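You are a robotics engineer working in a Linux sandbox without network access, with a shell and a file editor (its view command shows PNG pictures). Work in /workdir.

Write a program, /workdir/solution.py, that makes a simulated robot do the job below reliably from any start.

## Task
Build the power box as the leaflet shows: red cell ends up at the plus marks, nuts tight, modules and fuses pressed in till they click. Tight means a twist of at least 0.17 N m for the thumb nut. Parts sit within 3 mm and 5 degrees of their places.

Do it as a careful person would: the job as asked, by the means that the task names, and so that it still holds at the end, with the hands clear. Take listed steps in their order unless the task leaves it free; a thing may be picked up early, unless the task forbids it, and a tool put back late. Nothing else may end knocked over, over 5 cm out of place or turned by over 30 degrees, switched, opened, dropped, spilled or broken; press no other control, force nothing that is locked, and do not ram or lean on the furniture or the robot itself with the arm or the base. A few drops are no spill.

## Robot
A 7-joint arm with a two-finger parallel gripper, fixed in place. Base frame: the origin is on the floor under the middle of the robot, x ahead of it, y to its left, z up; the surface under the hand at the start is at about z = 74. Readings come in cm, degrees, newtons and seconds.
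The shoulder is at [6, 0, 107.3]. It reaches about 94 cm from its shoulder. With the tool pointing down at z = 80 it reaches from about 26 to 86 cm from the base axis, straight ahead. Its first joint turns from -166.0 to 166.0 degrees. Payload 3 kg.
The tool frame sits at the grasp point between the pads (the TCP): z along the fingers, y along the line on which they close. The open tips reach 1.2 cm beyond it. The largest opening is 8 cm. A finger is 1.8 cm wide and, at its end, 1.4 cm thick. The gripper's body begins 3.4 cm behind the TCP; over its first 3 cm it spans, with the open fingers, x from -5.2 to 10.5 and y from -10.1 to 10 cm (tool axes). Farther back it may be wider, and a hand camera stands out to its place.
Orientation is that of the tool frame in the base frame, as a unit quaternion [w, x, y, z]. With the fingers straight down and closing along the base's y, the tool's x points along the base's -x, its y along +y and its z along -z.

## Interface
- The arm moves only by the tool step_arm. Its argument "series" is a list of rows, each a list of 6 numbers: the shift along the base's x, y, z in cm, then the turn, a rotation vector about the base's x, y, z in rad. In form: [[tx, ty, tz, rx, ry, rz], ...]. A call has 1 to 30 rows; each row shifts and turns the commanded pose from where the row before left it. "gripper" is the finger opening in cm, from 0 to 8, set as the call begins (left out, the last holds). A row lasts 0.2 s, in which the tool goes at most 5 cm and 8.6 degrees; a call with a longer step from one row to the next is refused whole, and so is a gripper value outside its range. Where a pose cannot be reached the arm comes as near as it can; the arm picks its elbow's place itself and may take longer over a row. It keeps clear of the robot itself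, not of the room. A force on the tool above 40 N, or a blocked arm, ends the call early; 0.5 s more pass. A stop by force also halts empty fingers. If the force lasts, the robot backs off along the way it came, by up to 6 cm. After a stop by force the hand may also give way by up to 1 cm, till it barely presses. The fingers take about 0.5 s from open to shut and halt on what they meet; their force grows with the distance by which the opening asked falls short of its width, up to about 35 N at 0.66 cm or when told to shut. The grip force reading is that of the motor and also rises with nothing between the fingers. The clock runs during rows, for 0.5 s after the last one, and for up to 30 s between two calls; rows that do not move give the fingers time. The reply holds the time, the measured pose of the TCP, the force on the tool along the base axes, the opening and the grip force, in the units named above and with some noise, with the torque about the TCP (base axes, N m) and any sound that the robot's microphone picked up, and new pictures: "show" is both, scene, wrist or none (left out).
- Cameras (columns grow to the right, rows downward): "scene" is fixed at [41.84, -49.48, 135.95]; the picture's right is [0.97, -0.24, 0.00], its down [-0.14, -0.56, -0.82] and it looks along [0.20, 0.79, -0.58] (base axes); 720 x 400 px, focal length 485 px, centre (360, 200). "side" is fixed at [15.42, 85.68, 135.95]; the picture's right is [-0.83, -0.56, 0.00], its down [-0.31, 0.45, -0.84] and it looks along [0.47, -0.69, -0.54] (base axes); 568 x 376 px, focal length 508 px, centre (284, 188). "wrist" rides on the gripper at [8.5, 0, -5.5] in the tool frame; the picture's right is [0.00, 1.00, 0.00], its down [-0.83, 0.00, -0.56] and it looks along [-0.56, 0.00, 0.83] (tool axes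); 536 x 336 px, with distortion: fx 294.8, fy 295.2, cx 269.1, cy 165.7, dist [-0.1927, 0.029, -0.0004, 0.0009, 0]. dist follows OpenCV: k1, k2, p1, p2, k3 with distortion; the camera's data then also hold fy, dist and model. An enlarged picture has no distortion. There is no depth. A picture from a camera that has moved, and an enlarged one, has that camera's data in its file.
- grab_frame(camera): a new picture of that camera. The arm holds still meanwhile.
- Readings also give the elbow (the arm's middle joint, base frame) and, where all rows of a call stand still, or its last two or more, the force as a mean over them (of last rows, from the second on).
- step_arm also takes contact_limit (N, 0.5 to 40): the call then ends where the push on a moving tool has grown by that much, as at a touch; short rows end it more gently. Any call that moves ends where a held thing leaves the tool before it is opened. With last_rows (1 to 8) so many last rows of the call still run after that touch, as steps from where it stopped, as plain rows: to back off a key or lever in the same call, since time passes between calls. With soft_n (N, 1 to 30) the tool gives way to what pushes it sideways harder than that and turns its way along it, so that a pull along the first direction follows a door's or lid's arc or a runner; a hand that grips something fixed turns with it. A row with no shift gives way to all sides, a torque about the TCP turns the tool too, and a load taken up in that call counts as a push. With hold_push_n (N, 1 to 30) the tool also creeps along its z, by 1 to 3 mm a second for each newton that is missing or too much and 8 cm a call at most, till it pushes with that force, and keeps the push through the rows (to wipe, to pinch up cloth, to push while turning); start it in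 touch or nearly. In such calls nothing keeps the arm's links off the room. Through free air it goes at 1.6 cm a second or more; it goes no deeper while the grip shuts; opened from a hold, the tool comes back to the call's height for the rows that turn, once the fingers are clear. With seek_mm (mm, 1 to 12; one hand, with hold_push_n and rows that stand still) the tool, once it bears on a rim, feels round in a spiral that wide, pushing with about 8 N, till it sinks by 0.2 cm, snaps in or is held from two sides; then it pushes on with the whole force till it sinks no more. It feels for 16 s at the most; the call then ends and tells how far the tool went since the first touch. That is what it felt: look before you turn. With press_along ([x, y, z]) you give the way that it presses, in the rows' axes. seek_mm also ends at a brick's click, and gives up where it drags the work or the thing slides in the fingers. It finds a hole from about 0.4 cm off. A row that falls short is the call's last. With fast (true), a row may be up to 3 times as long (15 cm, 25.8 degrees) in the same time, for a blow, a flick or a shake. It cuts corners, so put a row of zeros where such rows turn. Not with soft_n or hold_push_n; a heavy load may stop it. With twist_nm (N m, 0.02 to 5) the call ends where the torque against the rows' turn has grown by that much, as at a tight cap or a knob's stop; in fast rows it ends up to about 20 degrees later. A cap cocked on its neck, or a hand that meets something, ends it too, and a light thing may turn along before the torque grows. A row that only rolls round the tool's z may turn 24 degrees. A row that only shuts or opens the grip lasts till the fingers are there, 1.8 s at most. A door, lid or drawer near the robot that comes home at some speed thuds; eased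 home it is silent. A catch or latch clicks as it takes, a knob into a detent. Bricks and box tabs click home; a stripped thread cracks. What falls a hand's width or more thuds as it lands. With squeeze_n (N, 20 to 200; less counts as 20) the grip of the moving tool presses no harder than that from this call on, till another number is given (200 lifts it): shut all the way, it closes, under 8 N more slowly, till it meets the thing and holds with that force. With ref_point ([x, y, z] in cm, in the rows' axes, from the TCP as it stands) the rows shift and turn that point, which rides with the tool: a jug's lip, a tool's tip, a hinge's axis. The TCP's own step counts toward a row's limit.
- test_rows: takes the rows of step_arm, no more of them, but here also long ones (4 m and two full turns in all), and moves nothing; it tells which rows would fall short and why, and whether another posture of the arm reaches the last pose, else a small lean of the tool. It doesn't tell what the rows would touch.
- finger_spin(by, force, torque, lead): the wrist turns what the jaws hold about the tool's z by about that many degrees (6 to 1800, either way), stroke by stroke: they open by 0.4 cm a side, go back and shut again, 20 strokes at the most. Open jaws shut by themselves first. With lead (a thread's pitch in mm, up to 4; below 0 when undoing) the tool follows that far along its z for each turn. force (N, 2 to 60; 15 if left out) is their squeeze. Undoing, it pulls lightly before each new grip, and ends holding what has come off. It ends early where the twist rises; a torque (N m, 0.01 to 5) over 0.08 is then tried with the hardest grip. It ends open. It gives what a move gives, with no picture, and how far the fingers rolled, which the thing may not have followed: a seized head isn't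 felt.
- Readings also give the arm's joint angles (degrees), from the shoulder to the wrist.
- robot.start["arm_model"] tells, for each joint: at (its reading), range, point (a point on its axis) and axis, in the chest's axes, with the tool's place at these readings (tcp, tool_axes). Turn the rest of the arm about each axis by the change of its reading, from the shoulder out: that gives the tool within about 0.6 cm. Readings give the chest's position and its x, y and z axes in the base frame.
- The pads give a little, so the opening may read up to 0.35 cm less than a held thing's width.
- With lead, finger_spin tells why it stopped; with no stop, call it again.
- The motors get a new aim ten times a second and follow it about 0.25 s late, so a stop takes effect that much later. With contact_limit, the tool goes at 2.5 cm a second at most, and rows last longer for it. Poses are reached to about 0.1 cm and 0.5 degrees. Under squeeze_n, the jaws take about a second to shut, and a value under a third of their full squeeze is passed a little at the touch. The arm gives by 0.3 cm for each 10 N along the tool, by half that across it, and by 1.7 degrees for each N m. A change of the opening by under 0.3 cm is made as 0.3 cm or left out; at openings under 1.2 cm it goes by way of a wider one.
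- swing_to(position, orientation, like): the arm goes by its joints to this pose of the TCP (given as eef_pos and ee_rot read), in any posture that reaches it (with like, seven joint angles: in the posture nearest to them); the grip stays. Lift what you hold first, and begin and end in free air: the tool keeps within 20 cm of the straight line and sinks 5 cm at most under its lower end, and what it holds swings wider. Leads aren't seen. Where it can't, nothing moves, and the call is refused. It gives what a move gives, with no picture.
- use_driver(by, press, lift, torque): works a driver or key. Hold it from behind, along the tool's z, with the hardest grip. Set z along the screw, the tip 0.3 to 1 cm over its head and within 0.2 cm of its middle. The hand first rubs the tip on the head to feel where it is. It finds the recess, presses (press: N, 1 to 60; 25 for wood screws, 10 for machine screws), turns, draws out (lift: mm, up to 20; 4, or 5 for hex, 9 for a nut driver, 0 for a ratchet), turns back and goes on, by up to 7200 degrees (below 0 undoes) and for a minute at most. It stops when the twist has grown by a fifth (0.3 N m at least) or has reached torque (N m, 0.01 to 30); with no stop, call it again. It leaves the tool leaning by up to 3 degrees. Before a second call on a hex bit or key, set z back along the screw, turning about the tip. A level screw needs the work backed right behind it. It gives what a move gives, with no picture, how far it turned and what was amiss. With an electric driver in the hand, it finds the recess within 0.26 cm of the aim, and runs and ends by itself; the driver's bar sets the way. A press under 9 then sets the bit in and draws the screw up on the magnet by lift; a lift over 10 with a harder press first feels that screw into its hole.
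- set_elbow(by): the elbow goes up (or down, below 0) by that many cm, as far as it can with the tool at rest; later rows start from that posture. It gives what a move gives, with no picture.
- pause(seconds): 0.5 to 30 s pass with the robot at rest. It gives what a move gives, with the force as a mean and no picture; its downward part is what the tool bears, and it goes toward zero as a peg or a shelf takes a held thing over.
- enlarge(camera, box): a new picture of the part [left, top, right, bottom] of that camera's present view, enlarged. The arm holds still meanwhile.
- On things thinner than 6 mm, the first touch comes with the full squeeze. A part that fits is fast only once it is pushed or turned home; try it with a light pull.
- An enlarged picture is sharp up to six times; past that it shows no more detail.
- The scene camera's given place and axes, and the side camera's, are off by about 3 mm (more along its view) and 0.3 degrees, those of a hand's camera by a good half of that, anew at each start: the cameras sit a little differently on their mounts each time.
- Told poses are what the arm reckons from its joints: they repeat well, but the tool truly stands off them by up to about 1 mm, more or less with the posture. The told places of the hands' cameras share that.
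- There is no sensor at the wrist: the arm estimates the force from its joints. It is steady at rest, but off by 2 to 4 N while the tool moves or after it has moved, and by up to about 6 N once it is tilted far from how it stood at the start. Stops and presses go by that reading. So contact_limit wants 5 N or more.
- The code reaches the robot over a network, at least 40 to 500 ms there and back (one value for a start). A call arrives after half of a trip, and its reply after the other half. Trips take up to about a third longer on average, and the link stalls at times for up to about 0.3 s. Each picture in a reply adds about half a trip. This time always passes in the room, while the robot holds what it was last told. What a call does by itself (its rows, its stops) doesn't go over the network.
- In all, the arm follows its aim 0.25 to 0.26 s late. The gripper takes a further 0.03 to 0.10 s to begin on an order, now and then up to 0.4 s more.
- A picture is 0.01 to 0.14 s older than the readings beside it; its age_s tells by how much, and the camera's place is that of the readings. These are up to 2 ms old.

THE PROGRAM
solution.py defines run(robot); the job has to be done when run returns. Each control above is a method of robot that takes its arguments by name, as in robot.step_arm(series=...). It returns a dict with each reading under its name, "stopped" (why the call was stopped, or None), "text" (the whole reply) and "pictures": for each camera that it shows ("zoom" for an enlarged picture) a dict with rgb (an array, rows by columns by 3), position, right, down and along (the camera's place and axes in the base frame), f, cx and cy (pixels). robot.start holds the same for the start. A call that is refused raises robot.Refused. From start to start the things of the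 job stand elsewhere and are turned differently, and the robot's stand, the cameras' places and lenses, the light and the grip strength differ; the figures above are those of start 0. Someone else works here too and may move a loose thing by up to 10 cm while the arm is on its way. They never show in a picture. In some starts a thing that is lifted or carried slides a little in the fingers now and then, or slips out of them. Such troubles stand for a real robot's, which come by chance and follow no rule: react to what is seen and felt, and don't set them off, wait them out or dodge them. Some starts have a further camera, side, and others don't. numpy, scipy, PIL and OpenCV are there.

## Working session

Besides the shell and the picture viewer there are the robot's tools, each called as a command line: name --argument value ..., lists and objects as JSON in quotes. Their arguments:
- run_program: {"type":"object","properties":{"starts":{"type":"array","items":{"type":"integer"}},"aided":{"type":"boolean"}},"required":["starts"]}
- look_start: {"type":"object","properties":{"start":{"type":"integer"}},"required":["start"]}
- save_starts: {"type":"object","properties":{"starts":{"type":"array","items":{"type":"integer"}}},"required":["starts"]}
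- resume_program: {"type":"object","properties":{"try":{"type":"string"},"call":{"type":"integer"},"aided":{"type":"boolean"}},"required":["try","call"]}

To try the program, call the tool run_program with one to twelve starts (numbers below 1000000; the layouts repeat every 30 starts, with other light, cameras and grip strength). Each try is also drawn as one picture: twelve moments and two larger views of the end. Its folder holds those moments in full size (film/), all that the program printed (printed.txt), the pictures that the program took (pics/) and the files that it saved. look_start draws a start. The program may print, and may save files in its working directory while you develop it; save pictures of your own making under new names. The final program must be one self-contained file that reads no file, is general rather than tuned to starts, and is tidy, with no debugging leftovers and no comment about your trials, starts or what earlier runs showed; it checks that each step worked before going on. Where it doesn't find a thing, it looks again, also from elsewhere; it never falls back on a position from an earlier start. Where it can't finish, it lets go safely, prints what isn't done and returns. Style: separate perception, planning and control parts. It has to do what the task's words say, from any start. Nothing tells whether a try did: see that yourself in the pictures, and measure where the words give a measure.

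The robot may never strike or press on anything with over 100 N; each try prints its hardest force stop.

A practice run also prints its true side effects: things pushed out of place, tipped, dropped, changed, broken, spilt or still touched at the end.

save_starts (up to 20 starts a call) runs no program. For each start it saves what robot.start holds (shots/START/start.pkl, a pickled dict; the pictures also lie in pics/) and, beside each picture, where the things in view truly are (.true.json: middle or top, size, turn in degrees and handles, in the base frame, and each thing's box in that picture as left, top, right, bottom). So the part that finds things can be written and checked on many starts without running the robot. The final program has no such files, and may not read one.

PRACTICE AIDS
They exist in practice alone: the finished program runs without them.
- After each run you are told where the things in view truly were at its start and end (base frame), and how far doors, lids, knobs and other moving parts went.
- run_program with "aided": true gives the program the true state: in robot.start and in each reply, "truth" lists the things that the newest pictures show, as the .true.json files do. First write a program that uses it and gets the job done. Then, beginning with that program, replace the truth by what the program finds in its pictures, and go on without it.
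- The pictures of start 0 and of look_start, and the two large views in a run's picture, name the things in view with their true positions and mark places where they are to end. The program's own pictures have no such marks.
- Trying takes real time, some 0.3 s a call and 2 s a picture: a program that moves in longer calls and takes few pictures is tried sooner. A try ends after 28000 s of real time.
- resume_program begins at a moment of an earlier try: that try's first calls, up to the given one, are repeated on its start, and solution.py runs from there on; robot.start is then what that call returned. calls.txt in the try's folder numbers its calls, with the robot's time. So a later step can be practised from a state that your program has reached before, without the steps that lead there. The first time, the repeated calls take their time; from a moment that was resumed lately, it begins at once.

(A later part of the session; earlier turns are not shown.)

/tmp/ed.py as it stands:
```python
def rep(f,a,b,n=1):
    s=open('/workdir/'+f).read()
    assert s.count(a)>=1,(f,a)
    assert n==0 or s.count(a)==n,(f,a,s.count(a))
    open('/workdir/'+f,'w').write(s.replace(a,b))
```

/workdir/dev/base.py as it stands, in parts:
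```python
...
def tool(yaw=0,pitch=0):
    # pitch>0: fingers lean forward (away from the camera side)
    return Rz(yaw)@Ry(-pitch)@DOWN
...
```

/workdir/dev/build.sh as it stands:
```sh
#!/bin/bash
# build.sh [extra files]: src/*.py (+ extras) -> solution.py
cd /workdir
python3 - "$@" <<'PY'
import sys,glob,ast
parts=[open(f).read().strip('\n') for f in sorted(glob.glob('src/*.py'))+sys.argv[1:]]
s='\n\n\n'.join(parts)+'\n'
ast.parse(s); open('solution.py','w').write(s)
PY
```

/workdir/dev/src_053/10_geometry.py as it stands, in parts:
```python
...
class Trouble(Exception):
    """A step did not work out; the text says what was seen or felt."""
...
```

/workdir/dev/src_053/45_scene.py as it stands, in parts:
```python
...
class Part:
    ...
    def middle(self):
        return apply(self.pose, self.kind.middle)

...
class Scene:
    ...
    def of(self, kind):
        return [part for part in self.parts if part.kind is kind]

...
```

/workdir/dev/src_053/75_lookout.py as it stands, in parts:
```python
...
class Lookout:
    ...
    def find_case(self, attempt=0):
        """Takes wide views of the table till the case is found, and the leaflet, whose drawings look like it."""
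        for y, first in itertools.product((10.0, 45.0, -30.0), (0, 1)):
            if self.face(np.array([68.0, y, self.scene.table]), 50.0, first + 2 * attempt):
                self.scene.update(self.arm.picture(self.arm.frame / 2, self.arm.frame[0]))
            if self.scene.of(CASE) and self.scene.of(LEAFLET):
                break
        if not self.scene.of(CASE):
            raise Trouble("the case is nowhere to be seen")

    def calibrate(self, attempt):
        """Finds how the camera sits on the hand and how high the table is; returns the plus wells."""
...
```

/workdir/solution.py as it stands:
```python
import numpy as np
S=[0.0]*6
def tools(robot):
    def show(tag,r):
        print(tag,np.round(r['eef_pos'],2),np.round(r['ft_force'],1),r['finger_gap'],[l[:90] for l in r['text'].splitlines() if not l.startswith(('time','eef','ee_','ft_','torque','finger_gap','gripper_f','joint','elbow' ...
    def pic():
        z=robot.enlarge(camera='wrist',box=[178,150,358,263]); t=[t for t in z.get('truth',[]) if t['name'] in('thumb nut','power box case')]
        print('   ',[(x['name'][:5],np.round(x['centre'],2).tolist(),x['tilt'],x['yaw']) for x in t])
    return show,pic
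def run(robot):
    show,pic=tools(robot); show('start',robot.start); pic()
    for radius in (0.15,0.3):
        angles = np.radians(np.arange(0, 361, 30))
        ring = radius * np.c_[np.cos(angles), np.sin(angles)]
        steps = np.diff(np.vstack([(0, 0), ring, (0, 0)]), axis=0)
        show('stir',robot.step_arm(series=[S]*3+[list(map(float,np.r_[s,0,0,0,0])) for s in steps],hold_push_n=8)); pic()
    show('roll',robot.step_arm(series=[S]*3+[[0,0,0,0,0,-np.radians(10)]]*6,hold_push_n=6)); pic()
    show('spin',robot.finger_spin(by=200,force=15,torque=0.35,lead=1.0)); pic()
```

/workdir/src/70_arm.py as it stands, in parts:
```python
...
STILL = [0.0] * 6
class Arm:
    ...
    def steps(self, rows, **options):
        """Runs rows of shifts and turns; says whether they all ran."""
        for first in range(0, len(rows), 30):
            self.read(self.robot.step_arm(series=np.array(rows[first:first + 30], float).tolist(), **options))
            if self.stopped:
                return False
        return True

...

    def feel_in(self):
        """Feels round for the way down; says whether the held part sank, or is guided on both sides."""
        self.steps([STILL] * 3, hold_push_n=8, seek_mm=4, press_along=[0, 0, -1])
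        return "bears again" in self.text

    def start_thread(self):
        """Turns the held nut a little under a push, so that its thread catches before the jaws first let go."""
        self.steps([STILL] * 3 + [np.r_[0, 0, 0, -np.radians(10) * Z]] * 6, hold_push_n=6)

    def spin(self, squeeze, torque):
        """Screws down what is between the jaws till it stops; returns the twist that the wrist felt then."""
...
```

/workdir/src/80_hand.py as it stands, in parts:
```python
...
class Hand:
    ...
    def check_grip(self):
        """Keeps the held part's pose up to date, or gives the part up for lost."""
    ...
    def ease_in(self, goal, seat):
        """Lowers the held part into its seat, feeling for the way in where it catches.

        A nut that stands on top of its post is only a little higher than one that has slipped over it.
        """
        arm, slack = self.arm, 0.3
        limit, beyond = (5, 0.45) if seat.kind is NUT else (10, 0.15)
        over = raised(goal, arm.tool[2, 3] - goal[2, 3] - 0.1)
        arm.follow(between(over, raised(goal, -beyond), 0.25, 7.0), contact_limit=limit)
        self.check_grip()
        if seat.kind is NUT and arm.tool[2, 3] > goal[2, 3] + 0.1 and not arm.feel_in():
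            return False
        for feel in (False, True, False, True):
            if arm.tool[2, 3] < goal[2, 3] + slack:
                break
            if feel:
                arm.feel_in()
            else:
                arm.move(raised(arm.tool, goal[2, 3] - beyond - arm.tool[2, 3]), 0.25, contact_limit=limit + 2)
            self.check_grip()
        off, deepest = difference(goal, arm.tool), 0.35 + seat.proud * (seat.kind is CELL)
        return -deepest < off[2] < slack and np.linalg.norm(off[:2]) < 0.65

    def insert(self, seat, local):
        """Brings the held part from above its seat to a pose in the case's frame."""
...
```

```bash
cd /workdir && python3 - <<'EOF'
import sys; sys.path.insert(0,'dev')
from ed import rep
rep('src/70_arm.py','''    def feel_in(self):
        """Feels round for the way down; says whether the held part sank, or is guided on both sides."""
        self.steps([STILL] * 3, hold_push_n=8, seek_mm=4, press_along=[0, 0, -1])
        return "bears again" in self.text
''','''    def feel_in(self):
        """Feels round in a spiral for the way down."""
        self.steps([STILL] * 3, hold_push_n=8, seek_mm=4, press_along=[0, 0, -1])

    def stir(self, radius):
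        """Takes the held part once round a small circle under a light push, and back to the circle's middle."""
        angles = np.radians(np.arange(0, 361, 30))
        ring = np.vstack([(0, 0), radius * np.c_[np.cos(angles), np.sin(angles)], (0, 0)])
        self.steps([STILL] * 3 + [np.r_[step, 0, 0, 0, 0] for step in np.diff(ring, axis=0)], hold_push_n=8)
''')
rep('src/80_hand.py','''        if seat.kind is NUT and arm.tool[2, 3] > goal[2, 3] + 0.1 and not arm.feel_in():
            return False
''','''        for radius in (0.15, 0.3) if seat.kind is NUT else ():
            if arm.tool[2, 3] > goal[2, 3] + 0.06:
                arm.stir(radius)
                self.check_grip()
''')
rep('src/75_lookout.py','''        if not self.scene.of(CASE):
            raise Trouble("the case is nowhere to be seen")
''','''        if not self.scene.of(CASE):
            self.scene.case_way = np.zeros(3)
            raise Trouble("the case is nowhere to be seen")
''')
EOF
sed -n 40,267p src/45_scene.py; cat dev/t_thread.py | head -60
```

```text
def settled(view, kind, where, others, reach=0.4):
    """A resting thing's pose fitted to its edges, and their support."""
    turning = 8.0 if kind.period or abs(where[2, 2]) < 0.9 else 1e-3
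    where, support = fit(view, kind.solids, where, (0.6, 0.6, 1e-3, 1e-3, 1e-3, turning), others, reach, within=0.07)
    return blades_matched(view, where, others) if kind in FUSES else where, support


class Scene:
    """The things on the table, kept up to date from the pictures.

    'held' is the part in the fingers, and 'hold' is the tool's pose in that part's frame.
    'case_way' is the way that the case points, once close views have told its ends apart.
    A thing that a picture fails to show may only be in glare: it stays in 'unconfirmed' till it is found again.
    """

    def __init__(self, table):
        self.table, self.parts, self.case = table, [], Part(CASE, np.eye(4))
        self.footprints, self.vanished, self.unconfirmed = [], [], []
        self.held, self.hold, self.case_way = None, None, np.zeros(3)

    def of(self, kind):
        return [part for part in self.parts if part.kind is kind]

    def built(self):
        return [part for part in self.parts if part.seat is not None]

    def located(self):
        """The things whose places are known; while the case is missing, so are the parts in it."""
        return [part for part in self.parts if part.seat is None or self.case in self.parts]

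    def loose(self, kind):
        return [part for part in self.of(kind) if part.seat is None]

    def nearest(self, kind, point, within):
        near = [part for part in self.loose(kind) if np.linalg.norm(part.middle - point) < within]
        return min(near, key=lambda part: np.linalg.norm(part.middle - point), default=None)

    def missing(self):
        return [kind for kind in KINDS if len(self.of(kind)) < kind.count]

    def on_table(self, spots):
        """Which spots lie between the places where things have been seen to rest."""
        sides = ConvexHull(np.array(self.footprints)).equations
        return (spots @ sides[:, :2].T + sides[:, 2]).max(1) < 2.0

    def forget(self, part):
        self.parts.remove(part)
        self.vanished.append(part.middle)

    def track(self, tool):
        if self.held:
            self.held.pose = tool @ inverse(self.hold)

    def hidden_share(self, part, eye):
        """The share of a part that other things hide from a point."""
        points, hidden = apply(part.pose, part.kind.skin[::5]), False
        for other in self.parts:
            local = inverse(other.pose)
            for solid in other.kind.body if other is not part else ():
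                hidden = hidden | (solid.entry(apply(local, eye), (points - eye) @ other.pose[:3, :3]) < 1.0)
        return np.mean(hidden)

    def place_case(self, where):
        self.case.pose = where
        for part in self.built():
            part.pose = where @ part.seat

    def deck_round(self, place, reach):
        """The corners of a square on the case's top, round a place in the case's frame."""
        x, y = place[:2, 3]
        return apply(self.case.pose, [(x + a, y + b, DECK) for a in (-reach, reach) for b in (-reach, reach)])

    def build_in(self, part, place):
        part.seat, part.pose = place, self.case.pose @ place

    def bodies(self, view, but=None):
        """The bodies that may show in a view, with the fingers."""
        bodies = [view.fingers]
        for part in self.located():
            pixels = view.project(apply(part.pose, part.kind.corners))
            if part is not but and (pixels.max(0) > 0).all() and (pixels.min(0) < view.size).all():
                bodies.append(part.body)
        return bodies

    def bases(self):
        """The things that a part may come to rest on, the highest first."""
        return [part for part in self.built() if part.kind is PLATE] + self.of(CASE) + self.of(HOLDER)

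    def grounds(self, kind, rest):
        """The levels on which a thing may rest, each with the thing under it, or None for the table."""
        in_slot = kind in FUSES and rest[2, 2] > 0.9
        tops = {PLATE: PLATE_HEIGHT, CASE: DECK, HOLDER: HOLDER_FLOOR if in_slot else HOLDER_TOP}
        steady = kind not in FUSES or rests_as_usual(kind, rest)
        bases = self.bases() if kind in PORTABLE_KINDS and steady else []
        return [(self.table, None)] + [(base.pose[2, 3] + tops[base.kind], base) for base in bases]

    def base_under(self, point):
        for base in self.bases():
            local = apply(inverse(base.pose), point)
            if (np.abs(local[:2]) < base.kind.corners.max(0)[:2]).all() and local[2] > -0.1:
                return base
        return None

    def has_room_for(self, kind, where):
        """Whether a thing could lie there without being inside a known one."""
        points, base = apply(where, kind.points[::4]), self.base_under(apply(where, kind.middle))
        return all(solid.distance(apply(inverse(part.pose), points)).min() > -0.45 for part in self.located()
                   if part is not base and np.linalg.norm(part.middle - points[0]) < part.kind.radius + 2 * kind.radius
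                   for solid in part.kind.body)

    def suspects(self, view, width, family, pixel):
        """The kinds that a patch of colour may belong to. Small things are looked for only once the case is known."""
        spot = view.on_level(pixel, self.table + 1.0)
        large = [kind for kind in LARGE_KINDS if not self.of(kind) and FAMILIES[family] == "yellow"]
        small = [kind for kind in KINDS if kind not in LARGE_KINDS and family in kind.families
                 and width < 2.5 * kind.radius and sum(part.kind is kind for part in self.built()) < kind.count]
        return large + (small if self.of(CASE) and view.scale(spot) > 6.0 and np.linalg.norm(spot[:2]) < 100.0 else [])

    def explanations(self, evidence, width, family, pixel):
        """Rough accounts of a patch of colour, the best first: (score, kind, pose, whether it rests as is usual)."""
        view, found = evidence.view, []
        for kind in self.suspects(view, width, family, pixel):
            for rest, (level, base) in [(rest, ground) for rest in kind.rests for ground in self.grounds(kind, rest)]:
                if base is None or base in [self.base_under(view.on_level(pixel, level + up)) for up in (0.0, 2.0)]:
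                    usual = level < self.table + 1.0 and rests_as_usual(kind, rest)
                    found += [(score, kind, where, usual)
                              for score, where in evidence.guesses(kind, rest, level, family, pixel)
                              if self.base_under(apply(where, kind.middle)) is base]
        return sorted(found, key=lambda guess: -guess[0] * (1.15 if guess[3] else 1.0))

    def plausible(self, evidence, kind, where, usual):
        """Whether a thing's colours match, enough of it shows, and it stands by itself."""
        if not shows_pose(evidence.view, kind, where) or kind is CASE and where[:3, 0] @ self.case_way < 0:
            return False
        quality, share = evidence.match(kind, where)
        least_share = 0.25 if kind in LARGE_KINDS else 0.55 if usual else 0.8
        return (quality > (0.15 if usual else 0.45) and share > least_share
                and evidence.clutter(kind, where) < 0.4 and self.has_room_for(kind, where))

    def identify(self, evidence, width, family, pixel):
        """The thing that best accounts for a patch of colour, or None."""
        view, guesses = evidence.view, self.explanations(evidence, width, family, pixel)
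        others, rated, fits = self.bodies(view), [], 0
        for score, kind, where, usual in guesses[:16]:
            if fits == 7 or rated and score < 0.75 * rated[0][1]:
                break
            if not self.plausible(evidence, kind, where, usual):
                continue
            if kind is USB and where[2, 2] > 0.9:
                where = sockets_matched(view, fit(view, USB.body, where, (0.5, 0.5) + (1e-3,) * 4, others)[0])
            fittings = [(part.kind.solids, where @ part.seat) for part in self.built() if kind is CASE]
            where, support = settled(view, kind, where, others + fittings, 0.3 + 0.04 * kind.radius)
            support += 0.4 * blade_evidence(view, where, others) if kind in FUSES else 0.0
            fits += 1
            if support > (0.3 if kind is LEAFLET else 0.55 if usual and not fittings else 0.7):
                rated.append((score / guesses[0][0] + support + 0.15 * usual, score, Part(kind, where)))
        return max(rated, key=lambda entry: entry[0])[2] if rated else None

    def refit_case(self, view):
        """Corrects the case's pose from a close view; says whether it is still there."""
        freedom = (0.15, 0.15, 1e-3, 1e-3, 1e-3, 0.4)
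        where, support = fit(view, CASE.solids, self.case.pose, freedom, self.bodies(view, self.case), 0.3, within=0.09)
        if support < 0.55:
            return False
        self.place_case(where)
        return True

    def confirm(self, evidence, part):
        """Checks a known thing against a picture and refines its pose. None where too little of it shows."""
        view, others = evidence.view, self.bodies(evidence.view, part)
        evidence.discount(others)
        quality, share = evidence.match(part.kind, part.pose)
        sharpness = view.sharpness(part.middle) * share
        if share < (0.25 if part.kind in LARGE_KINDS else 0.7) or sharpness < 6.0 and part.kind not in LARGE_KINDS:
            return None
        finer = sharpness > min(0.8 * part.sharpness, 12.0) and shows_pose(view, part.kind, part.pose)
        if quality > 0.5 and not finer:
            return True
        where, support = settled(view, part.kind, part.pose, others)
        quality = evidence.match(part.kind, where)[0]
        coloured = quality > 0.0 or part.kind is HOLDER and support > 0.65
        if coloured and support > (0.3 if part.kind is LEAFLET else 0.5):
            glare = support < 0.7 and part.sharpness > 12.0 and part.kind in PORTABLE_KINDS
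            if not glare and (finer or apart(where, part.pose)[0] > 0.3):
                part.pose, part.sharpness = where, sharpness
            self.footprints += list(apply(where, part.kind.corners[::7])[:, :2]) * (part.kind is not LEAFLET)
            return True
        return False if finer or quality < 0.0 else None

    def update(self, view, doubted=None):
        """Takes in a picture: drops what is no longer in its place and adds what is new.

        A doubted part is identified afresh; only if that fails is it checked as it was known.
        """
        evidence = Evidence(view, self.table)
        if doubted:
            self.parts.remove(doubted)
            known = len(self.parts)
            self.discover(evidence)
            if not any(np.linalg.norm(part.middle - doubted.middle) < 2.5 for part in self.parts[known:]):
                self.parts.append(doubted)
        for part in [p for p in self.parts if p.seat is None and p is not self.held]:
            if self.confirm(evidence, part) is False:
                self.forget(part)
                self.unconfirmed.append(part)
            self.place_case(self.case.pose)
        self.discover(evidence)
        self.unconfirmed = [part for part in self.unconfirmed
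                            if part.kind in self.missing() and not self.nearest(part.kind, part.middle, 2.0)]

    def discover(self, evidence):
        """Adds the things that account for the colours which the known ones do not."""
        view, tried = evidence.view, []
        evidence.discount(self.bodies(view))
        for width, family, pixel in evidence.anchors()[:80]:
            spot = view.on_level(pixel, self.table)
            repeated = any(f == family and np.linalg.norm(s - spot) < 2.5 for f, s in tried)
            if repeated or not evidence.unexplained(family, pixel):
                continue
            tried.append((family, spot))
            part = self.identify(evidence, width, family, pixel)
            if part:
                if part.kind is CASE:
                    self.place_case(part.pose)
                    part, tried = self.case, []
                part.sharpness = view.sharpness(part.middle) * evidence.match(part.kind, part.pose)[1]
                self.parts.append(part)
                evidence.discount(self.bodies(view))
import glob,re,sys,ast
import numpy as np
rows=[]
for f in sorted(glob.glob('runs/0[345]*_start*/log.txt')):
    L=open(f).read().splitlines(); nut=False; cur=None; hold=case=None
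    for l in L:
        if 'PLAN' in l: nut='thumb nut' in l and 'HOME' in l
        if not nut: continue
        if ' tight ' in l or ' slid [' in l: hold=re.search(r'true-est (\[.*?\])',l)
        if ' case [' in l: case=re.search(r'true-est (\[.*?\])',l)
        m=re.search(r'ease_in (\w+) calls (\d+) (\[.*?\]) (\[.*?\])',l)
        if m: cur=dict(run=f.split('/')[1],call=l.split()[0],ok=m[1],n=m[2],off=ast.literal_eval(m[3]),F=m[4],hold=hold and hold[1],case=case and case[1],th='',rolled=[]); rows.append(cur)
        m=re.search(r'thread (\[.*?\]) (\[.*?\])',l)
        if m and cur: cur['th']=str(ast.literal_eval(m[1])[:3])+m[2]
        m=re.search(r'! fingers rolled: ([\d.]+)',l)
        if m and cur: cur['rolled'].append(float(m[1]))
z=np.array([r['off'][2] for r in rows]); print(len(z),np.percentile(z,[0,5,25,50,75,90,95,100]).round(2))
for r in sorted(rows,key=lambda r:-r['off'][2])[:22]: print(r['run'],r['call'],r['n'],r['off'],r['hold'],r['case'],r['th'],sum(r['rolled']))
print()
for r in rows:
    if r['th']: print(r['run'],r['call'],r['off'],r['th'],sum(r['rolled']))
```

```bash
cd /workdir && awk 'length>120' src/*.py; dev/build.sh && python3 -m pyflakes solution.py 2>&1 | head; wc solution.py; sed -n 150,185p src/80_hand.py
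```

```text
python3.13: No module named pyflakes
  2394  14421 120774 solution.py
            arm.move(shift(*drag.step) @ start, 0.3)
        arm.grip(3.0)
        scene.place_case(shift(*0.85 * difference(start, arm.tool)[:2]) @ scene.case.pose)
        scene.case.sharpness = 0.0
        self.lookout.look_at(scene.case.middle, 36.0)

    def ease_in(self, goal, seat):
        """Lowers the held part into its seat, feeling for the way in where it catches.

        A nut that stands on top of its post is only a little higher than one that has slipped over it.
        """
        arm, slack = self.arm, 0.3
        limit, beyond = (5, 0.45) if seat.kind is NUT else (10, 0.15)
        over = raised(goal, arm.tool[2, 3] - goal[2, 3] - 0.1)
        arm.follow(between(over, raised(goal, -beyond), 0.25, 7.0), contact_limit=limit)
        self.check_grip()
        for radius in (0.15, 0.3) if seat.kind is NUT else ():
            if arm.tool[2, 3] > goal[2, 3] + 0.06:
                arm.stir(radius)
                self.check_grip()
        for feel in (False, True, False, True):
            if arm.tool[2, 3] < goal[2, 3] + slack:
                break
            if feel:
                arm.feel_in()
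            else:
                arm.move(raised(arm.tool, goal[2, 3] - beyond - arm.tool[2, 3]), 0.25, contact_limit=limit + 2)
            self.check_grip()
        off, deepest = difference(goal, arm.tool), 0.35 + seat.proud * (seat.kind is CELL)
        return -deepest < off[2] < slack and np.linalg.norm(off[:2]) < 0.65

    def insert(self, seat, local):
        """Brings the held part from above its seat to a pose in the case's frame."""
        arm, scene = self.arm, self.scene
        for _ in range(2):
            view = self.measure_hold([scene.deck_round(local, 4.0)])
```

run_program --starts '[20,1339]' --aided false

```text
start 20: the program ran to its end; ended at 1083 s after 414 calls; force stops 1, the hardest at 40 N; side effects: none; picture: runs/067_start20/film.png
truly, at the start (base frame, cm): power box case middle [66.8, 5.7, 79.8], turned -83.0 degrees; battery cell middle [54.7, 25.7, 77.5], turned 7.0 degrees; battery cell middle [63.6, 25.1, 77.5], turned -85.0 degrees; battery cell middle [64.3, 32.6, 75.6], turned -110.0 degrees; battery cell middle [73.1, 26.8, 77.5], turned -25.0 degrees; copper link middle [80.2, 2.7, 74.6], turned -37.0 degrees; copper link middle [80.7, 15.2, 74.6], turned -4.0 degrees; clamp plate middle [38.5, 13.8, 74.5], turned -59.0 degrees; thumb nut middle [49.3, -1.2, 74.8], turned -117.0 degrees; thumb nut middle [50.0, 13.6, 74.8], turned 63.0 degrees; yellow fuse middle [66.8, -22.8, 74.4], turned 150.0 degrees; green fuse middle [63.4, -33.7, 74.4], turned 20.0 degrees; orange fuse middle [47.4, -9.0, 74.4], turned -96.0 degrees; usb module middle [76.7, -21.7, 76.0], turned -153.0 degrees; lamp module middle [62.8, -13.0, 76.0], turned 59.0 degrees; fuse holder middle [51.7, -10.7, 75.1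], turned -86.0 degrees
truly, at the end (base frame, cm): power box case middle [66.8, 5.7, 79.8], turned -83.0 degrees; battery cell middle [68.8, 9.0, 79.0], turned -16.0 degrees; battery cell middle [68.1, 14.4, 79.0], turned -93.0 degrees; battery cell middle [64.2, 8.4, 79.0], turned 156.0 degrees; battery cell middle [63.5, 13.9, 79.0], turned -33.0 degrees; copper link middle [65.7, 14.2, 83.1], turned -85.0 degrees; copper link middle [66.5, 8.7, 83.1], turned -84.0 degrees; clamp plate middle [66.1, 11.4, 84.3], turned -83.0 degrees; thumb nut middle [66.4, 8.7, 85.6], turned 174.0 degrees; thumb nut middle [65.7, 14.2, 85.6], turned 21.0 degrees; yellow fuse middle [63.7, 2.5, 78.3], turned 97.0 degrees; green fuse middle [64.1, -1.0, 78.2], turned 97.0 degrees; orange fuse middle [64.5, -4.5, 78.2], turned 97.0 degrees; usb module middle [70.2, 2.4, 77.5], turned -83.0 degrees; lamp module middle [70.9, -3.0, 77.5], turned 65.0 degrees; fuse holder middle [51.7, -10.7, 75.1], turned -86.0 degrees
in place: a cell with its red end up
in place: a cell with its red end down
in place: a cell with its red end down
in place: a cell with its red end up
in place: a copper link
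setback: the fingers did not close on the copper link as they should
in place: a copper link
in place: the clamp plate
in place: a thumb nut
in place: a thumb nut
in place: the lamp module
in place: the usb module
in place: the orange fuse
in place: the yellow fuse
in place: the green fuse
the power box is built

start 1339: the program ran to its end; ended at 1236 s after 463 calls; force stops 0; side effects: none; picture: runs/067_start1339/film.png
truly, at the start (base frame, cm): power box case middle [67.0, 25.4, 79.8], turned -90.0 degrees; battery cell middle [71.4, 43.5, 77.5], turned 22.0 degrees; battery cell middle [78.9, 43.5, 75.6], turned 24.0 degrees; battery cell middle [51.5, 51.3, 75.6], turned 135.0 degrees; battery cell middle [65.8, 46.1, 77.5], turned -4.0 degrees; copper link middle [45.5, 31.7, 74.6], turned -7.0 degrees; copper link middle [81.3, 20.6, 74.6], turned -6.0 degrees; clamp plate middle [53.1, 22.1, 74.5], turned -84.0 degrees; thumb nut middle [50.7, 38.0, 74.8], turned -63.0 degrees; thumb nut middle [53.4, 32.0, 74.8], turned 77.0 degrees; yellow fuse middle [70.2, 3.4, 74.4], turned -118.0 degrees; green fuse middle [66.7, -3.6, 76.1], turned -80.0 degrees; orange fuse middle [66.3, 8.6, 74.4], turned -38.0 degrees; usb module middle [77.9, 2.5, 76.0], turned 16.0 degrees; lamp module middle [81.2, 10.1, 76.0], turned -43.0 degrees
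truly, at the end (base frame, cm): power box case middle [67.0, 25.4, 79.8], turned -89.0 degrees; battery cell middle [64.6, 34.0, 79.0], turned 23.0 degrees; battery cell middle [69.2, 34.0, 79.0], turned 162.0 degrees; battery cell middle [64.7, 28.4, 79.0], turned -44.0 degrees; battery cell middle [69.3, 28.4, 79.0], turned -17.0 degrees; copper link middle [67.0, 28.4, 83.1], turned -89.0 degrees; copper link middle [66.9, 34.1, 83.1], turned 91.0 degrees; clamp plate middle [67.0, 31.2, 84.3], turned -89.0 degrees; thumb nut middle [67.0, 28.4, 85.6], turned 167.0 degrees; thumb nut middle [66.9, 34.0, 85.6], turned 46.0 degrees; yellow fuse middle [63.5, 22.6, 78.2], turned -89.0 degrees; green fuse middle [63.6, 19.1, 78.2], turned -89.0 degrees; orange fuse middle [63.6, 15.6, 78.2], turned -89.0 degrees; usb module middle [70.0, 21.8, 77.5], turned -90.0 degrees; lamp module middle [70.1, 16.4, 77.5], turned -42.0 degrees; fuse holder middle [66.0, 0.3, 75.1], turned -80.0 degrees
in place: a cell with its red end down
in place: a cell with its red end down
in place: a cell with its red end up
in place: a cell with its red end up
in place: a copper link
in place: a copper link
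in place: the clamp plate
in place: a thumb nut
in place: a thumb nut
in place: the lamp module
in place: the usb module
in place: the green fuse
setback: the orange fuse is not where it was
in place: the orange fuse
in place: the yellow fuse
the power box is built
```

```bash
cd /workdir && cp solution.py dev/final_candidate_2.py && md5sum solution.py && ls runs | sed 's/.*_start//' | sort -n | uniq | tr '\n' ' '; echo; ls shots | sort -n | tr '\n' ' '; echo; grep -n -i "truth\|open(\|pickle\|imwrite\|\.save(" solution.py
```

```text
f0f4452504db2fb97b3df6c0b3a25919  solution.py
0 1 2 3 4 5 6 7 8 9 10 11 12 13 14 15 16 17 18 19 20 21 22 23 24 25 26 27 28 29 36 38 42 49 62 65 66 74 75 91 93 104 123 127 130 151 180 212 244 275 307 338 369 400 431 462 493 512 523 554 585 616 647 678 709 721 753 786 812 843 874 905 937 969 1001 1033 1050 1085 1118 1150 1182 1215 1246 1277 1308 1339 1351 1389 
0 1 2 3 4 5 6 7 8 9 10 11 12 13 14 15 16 17 18 19 
```

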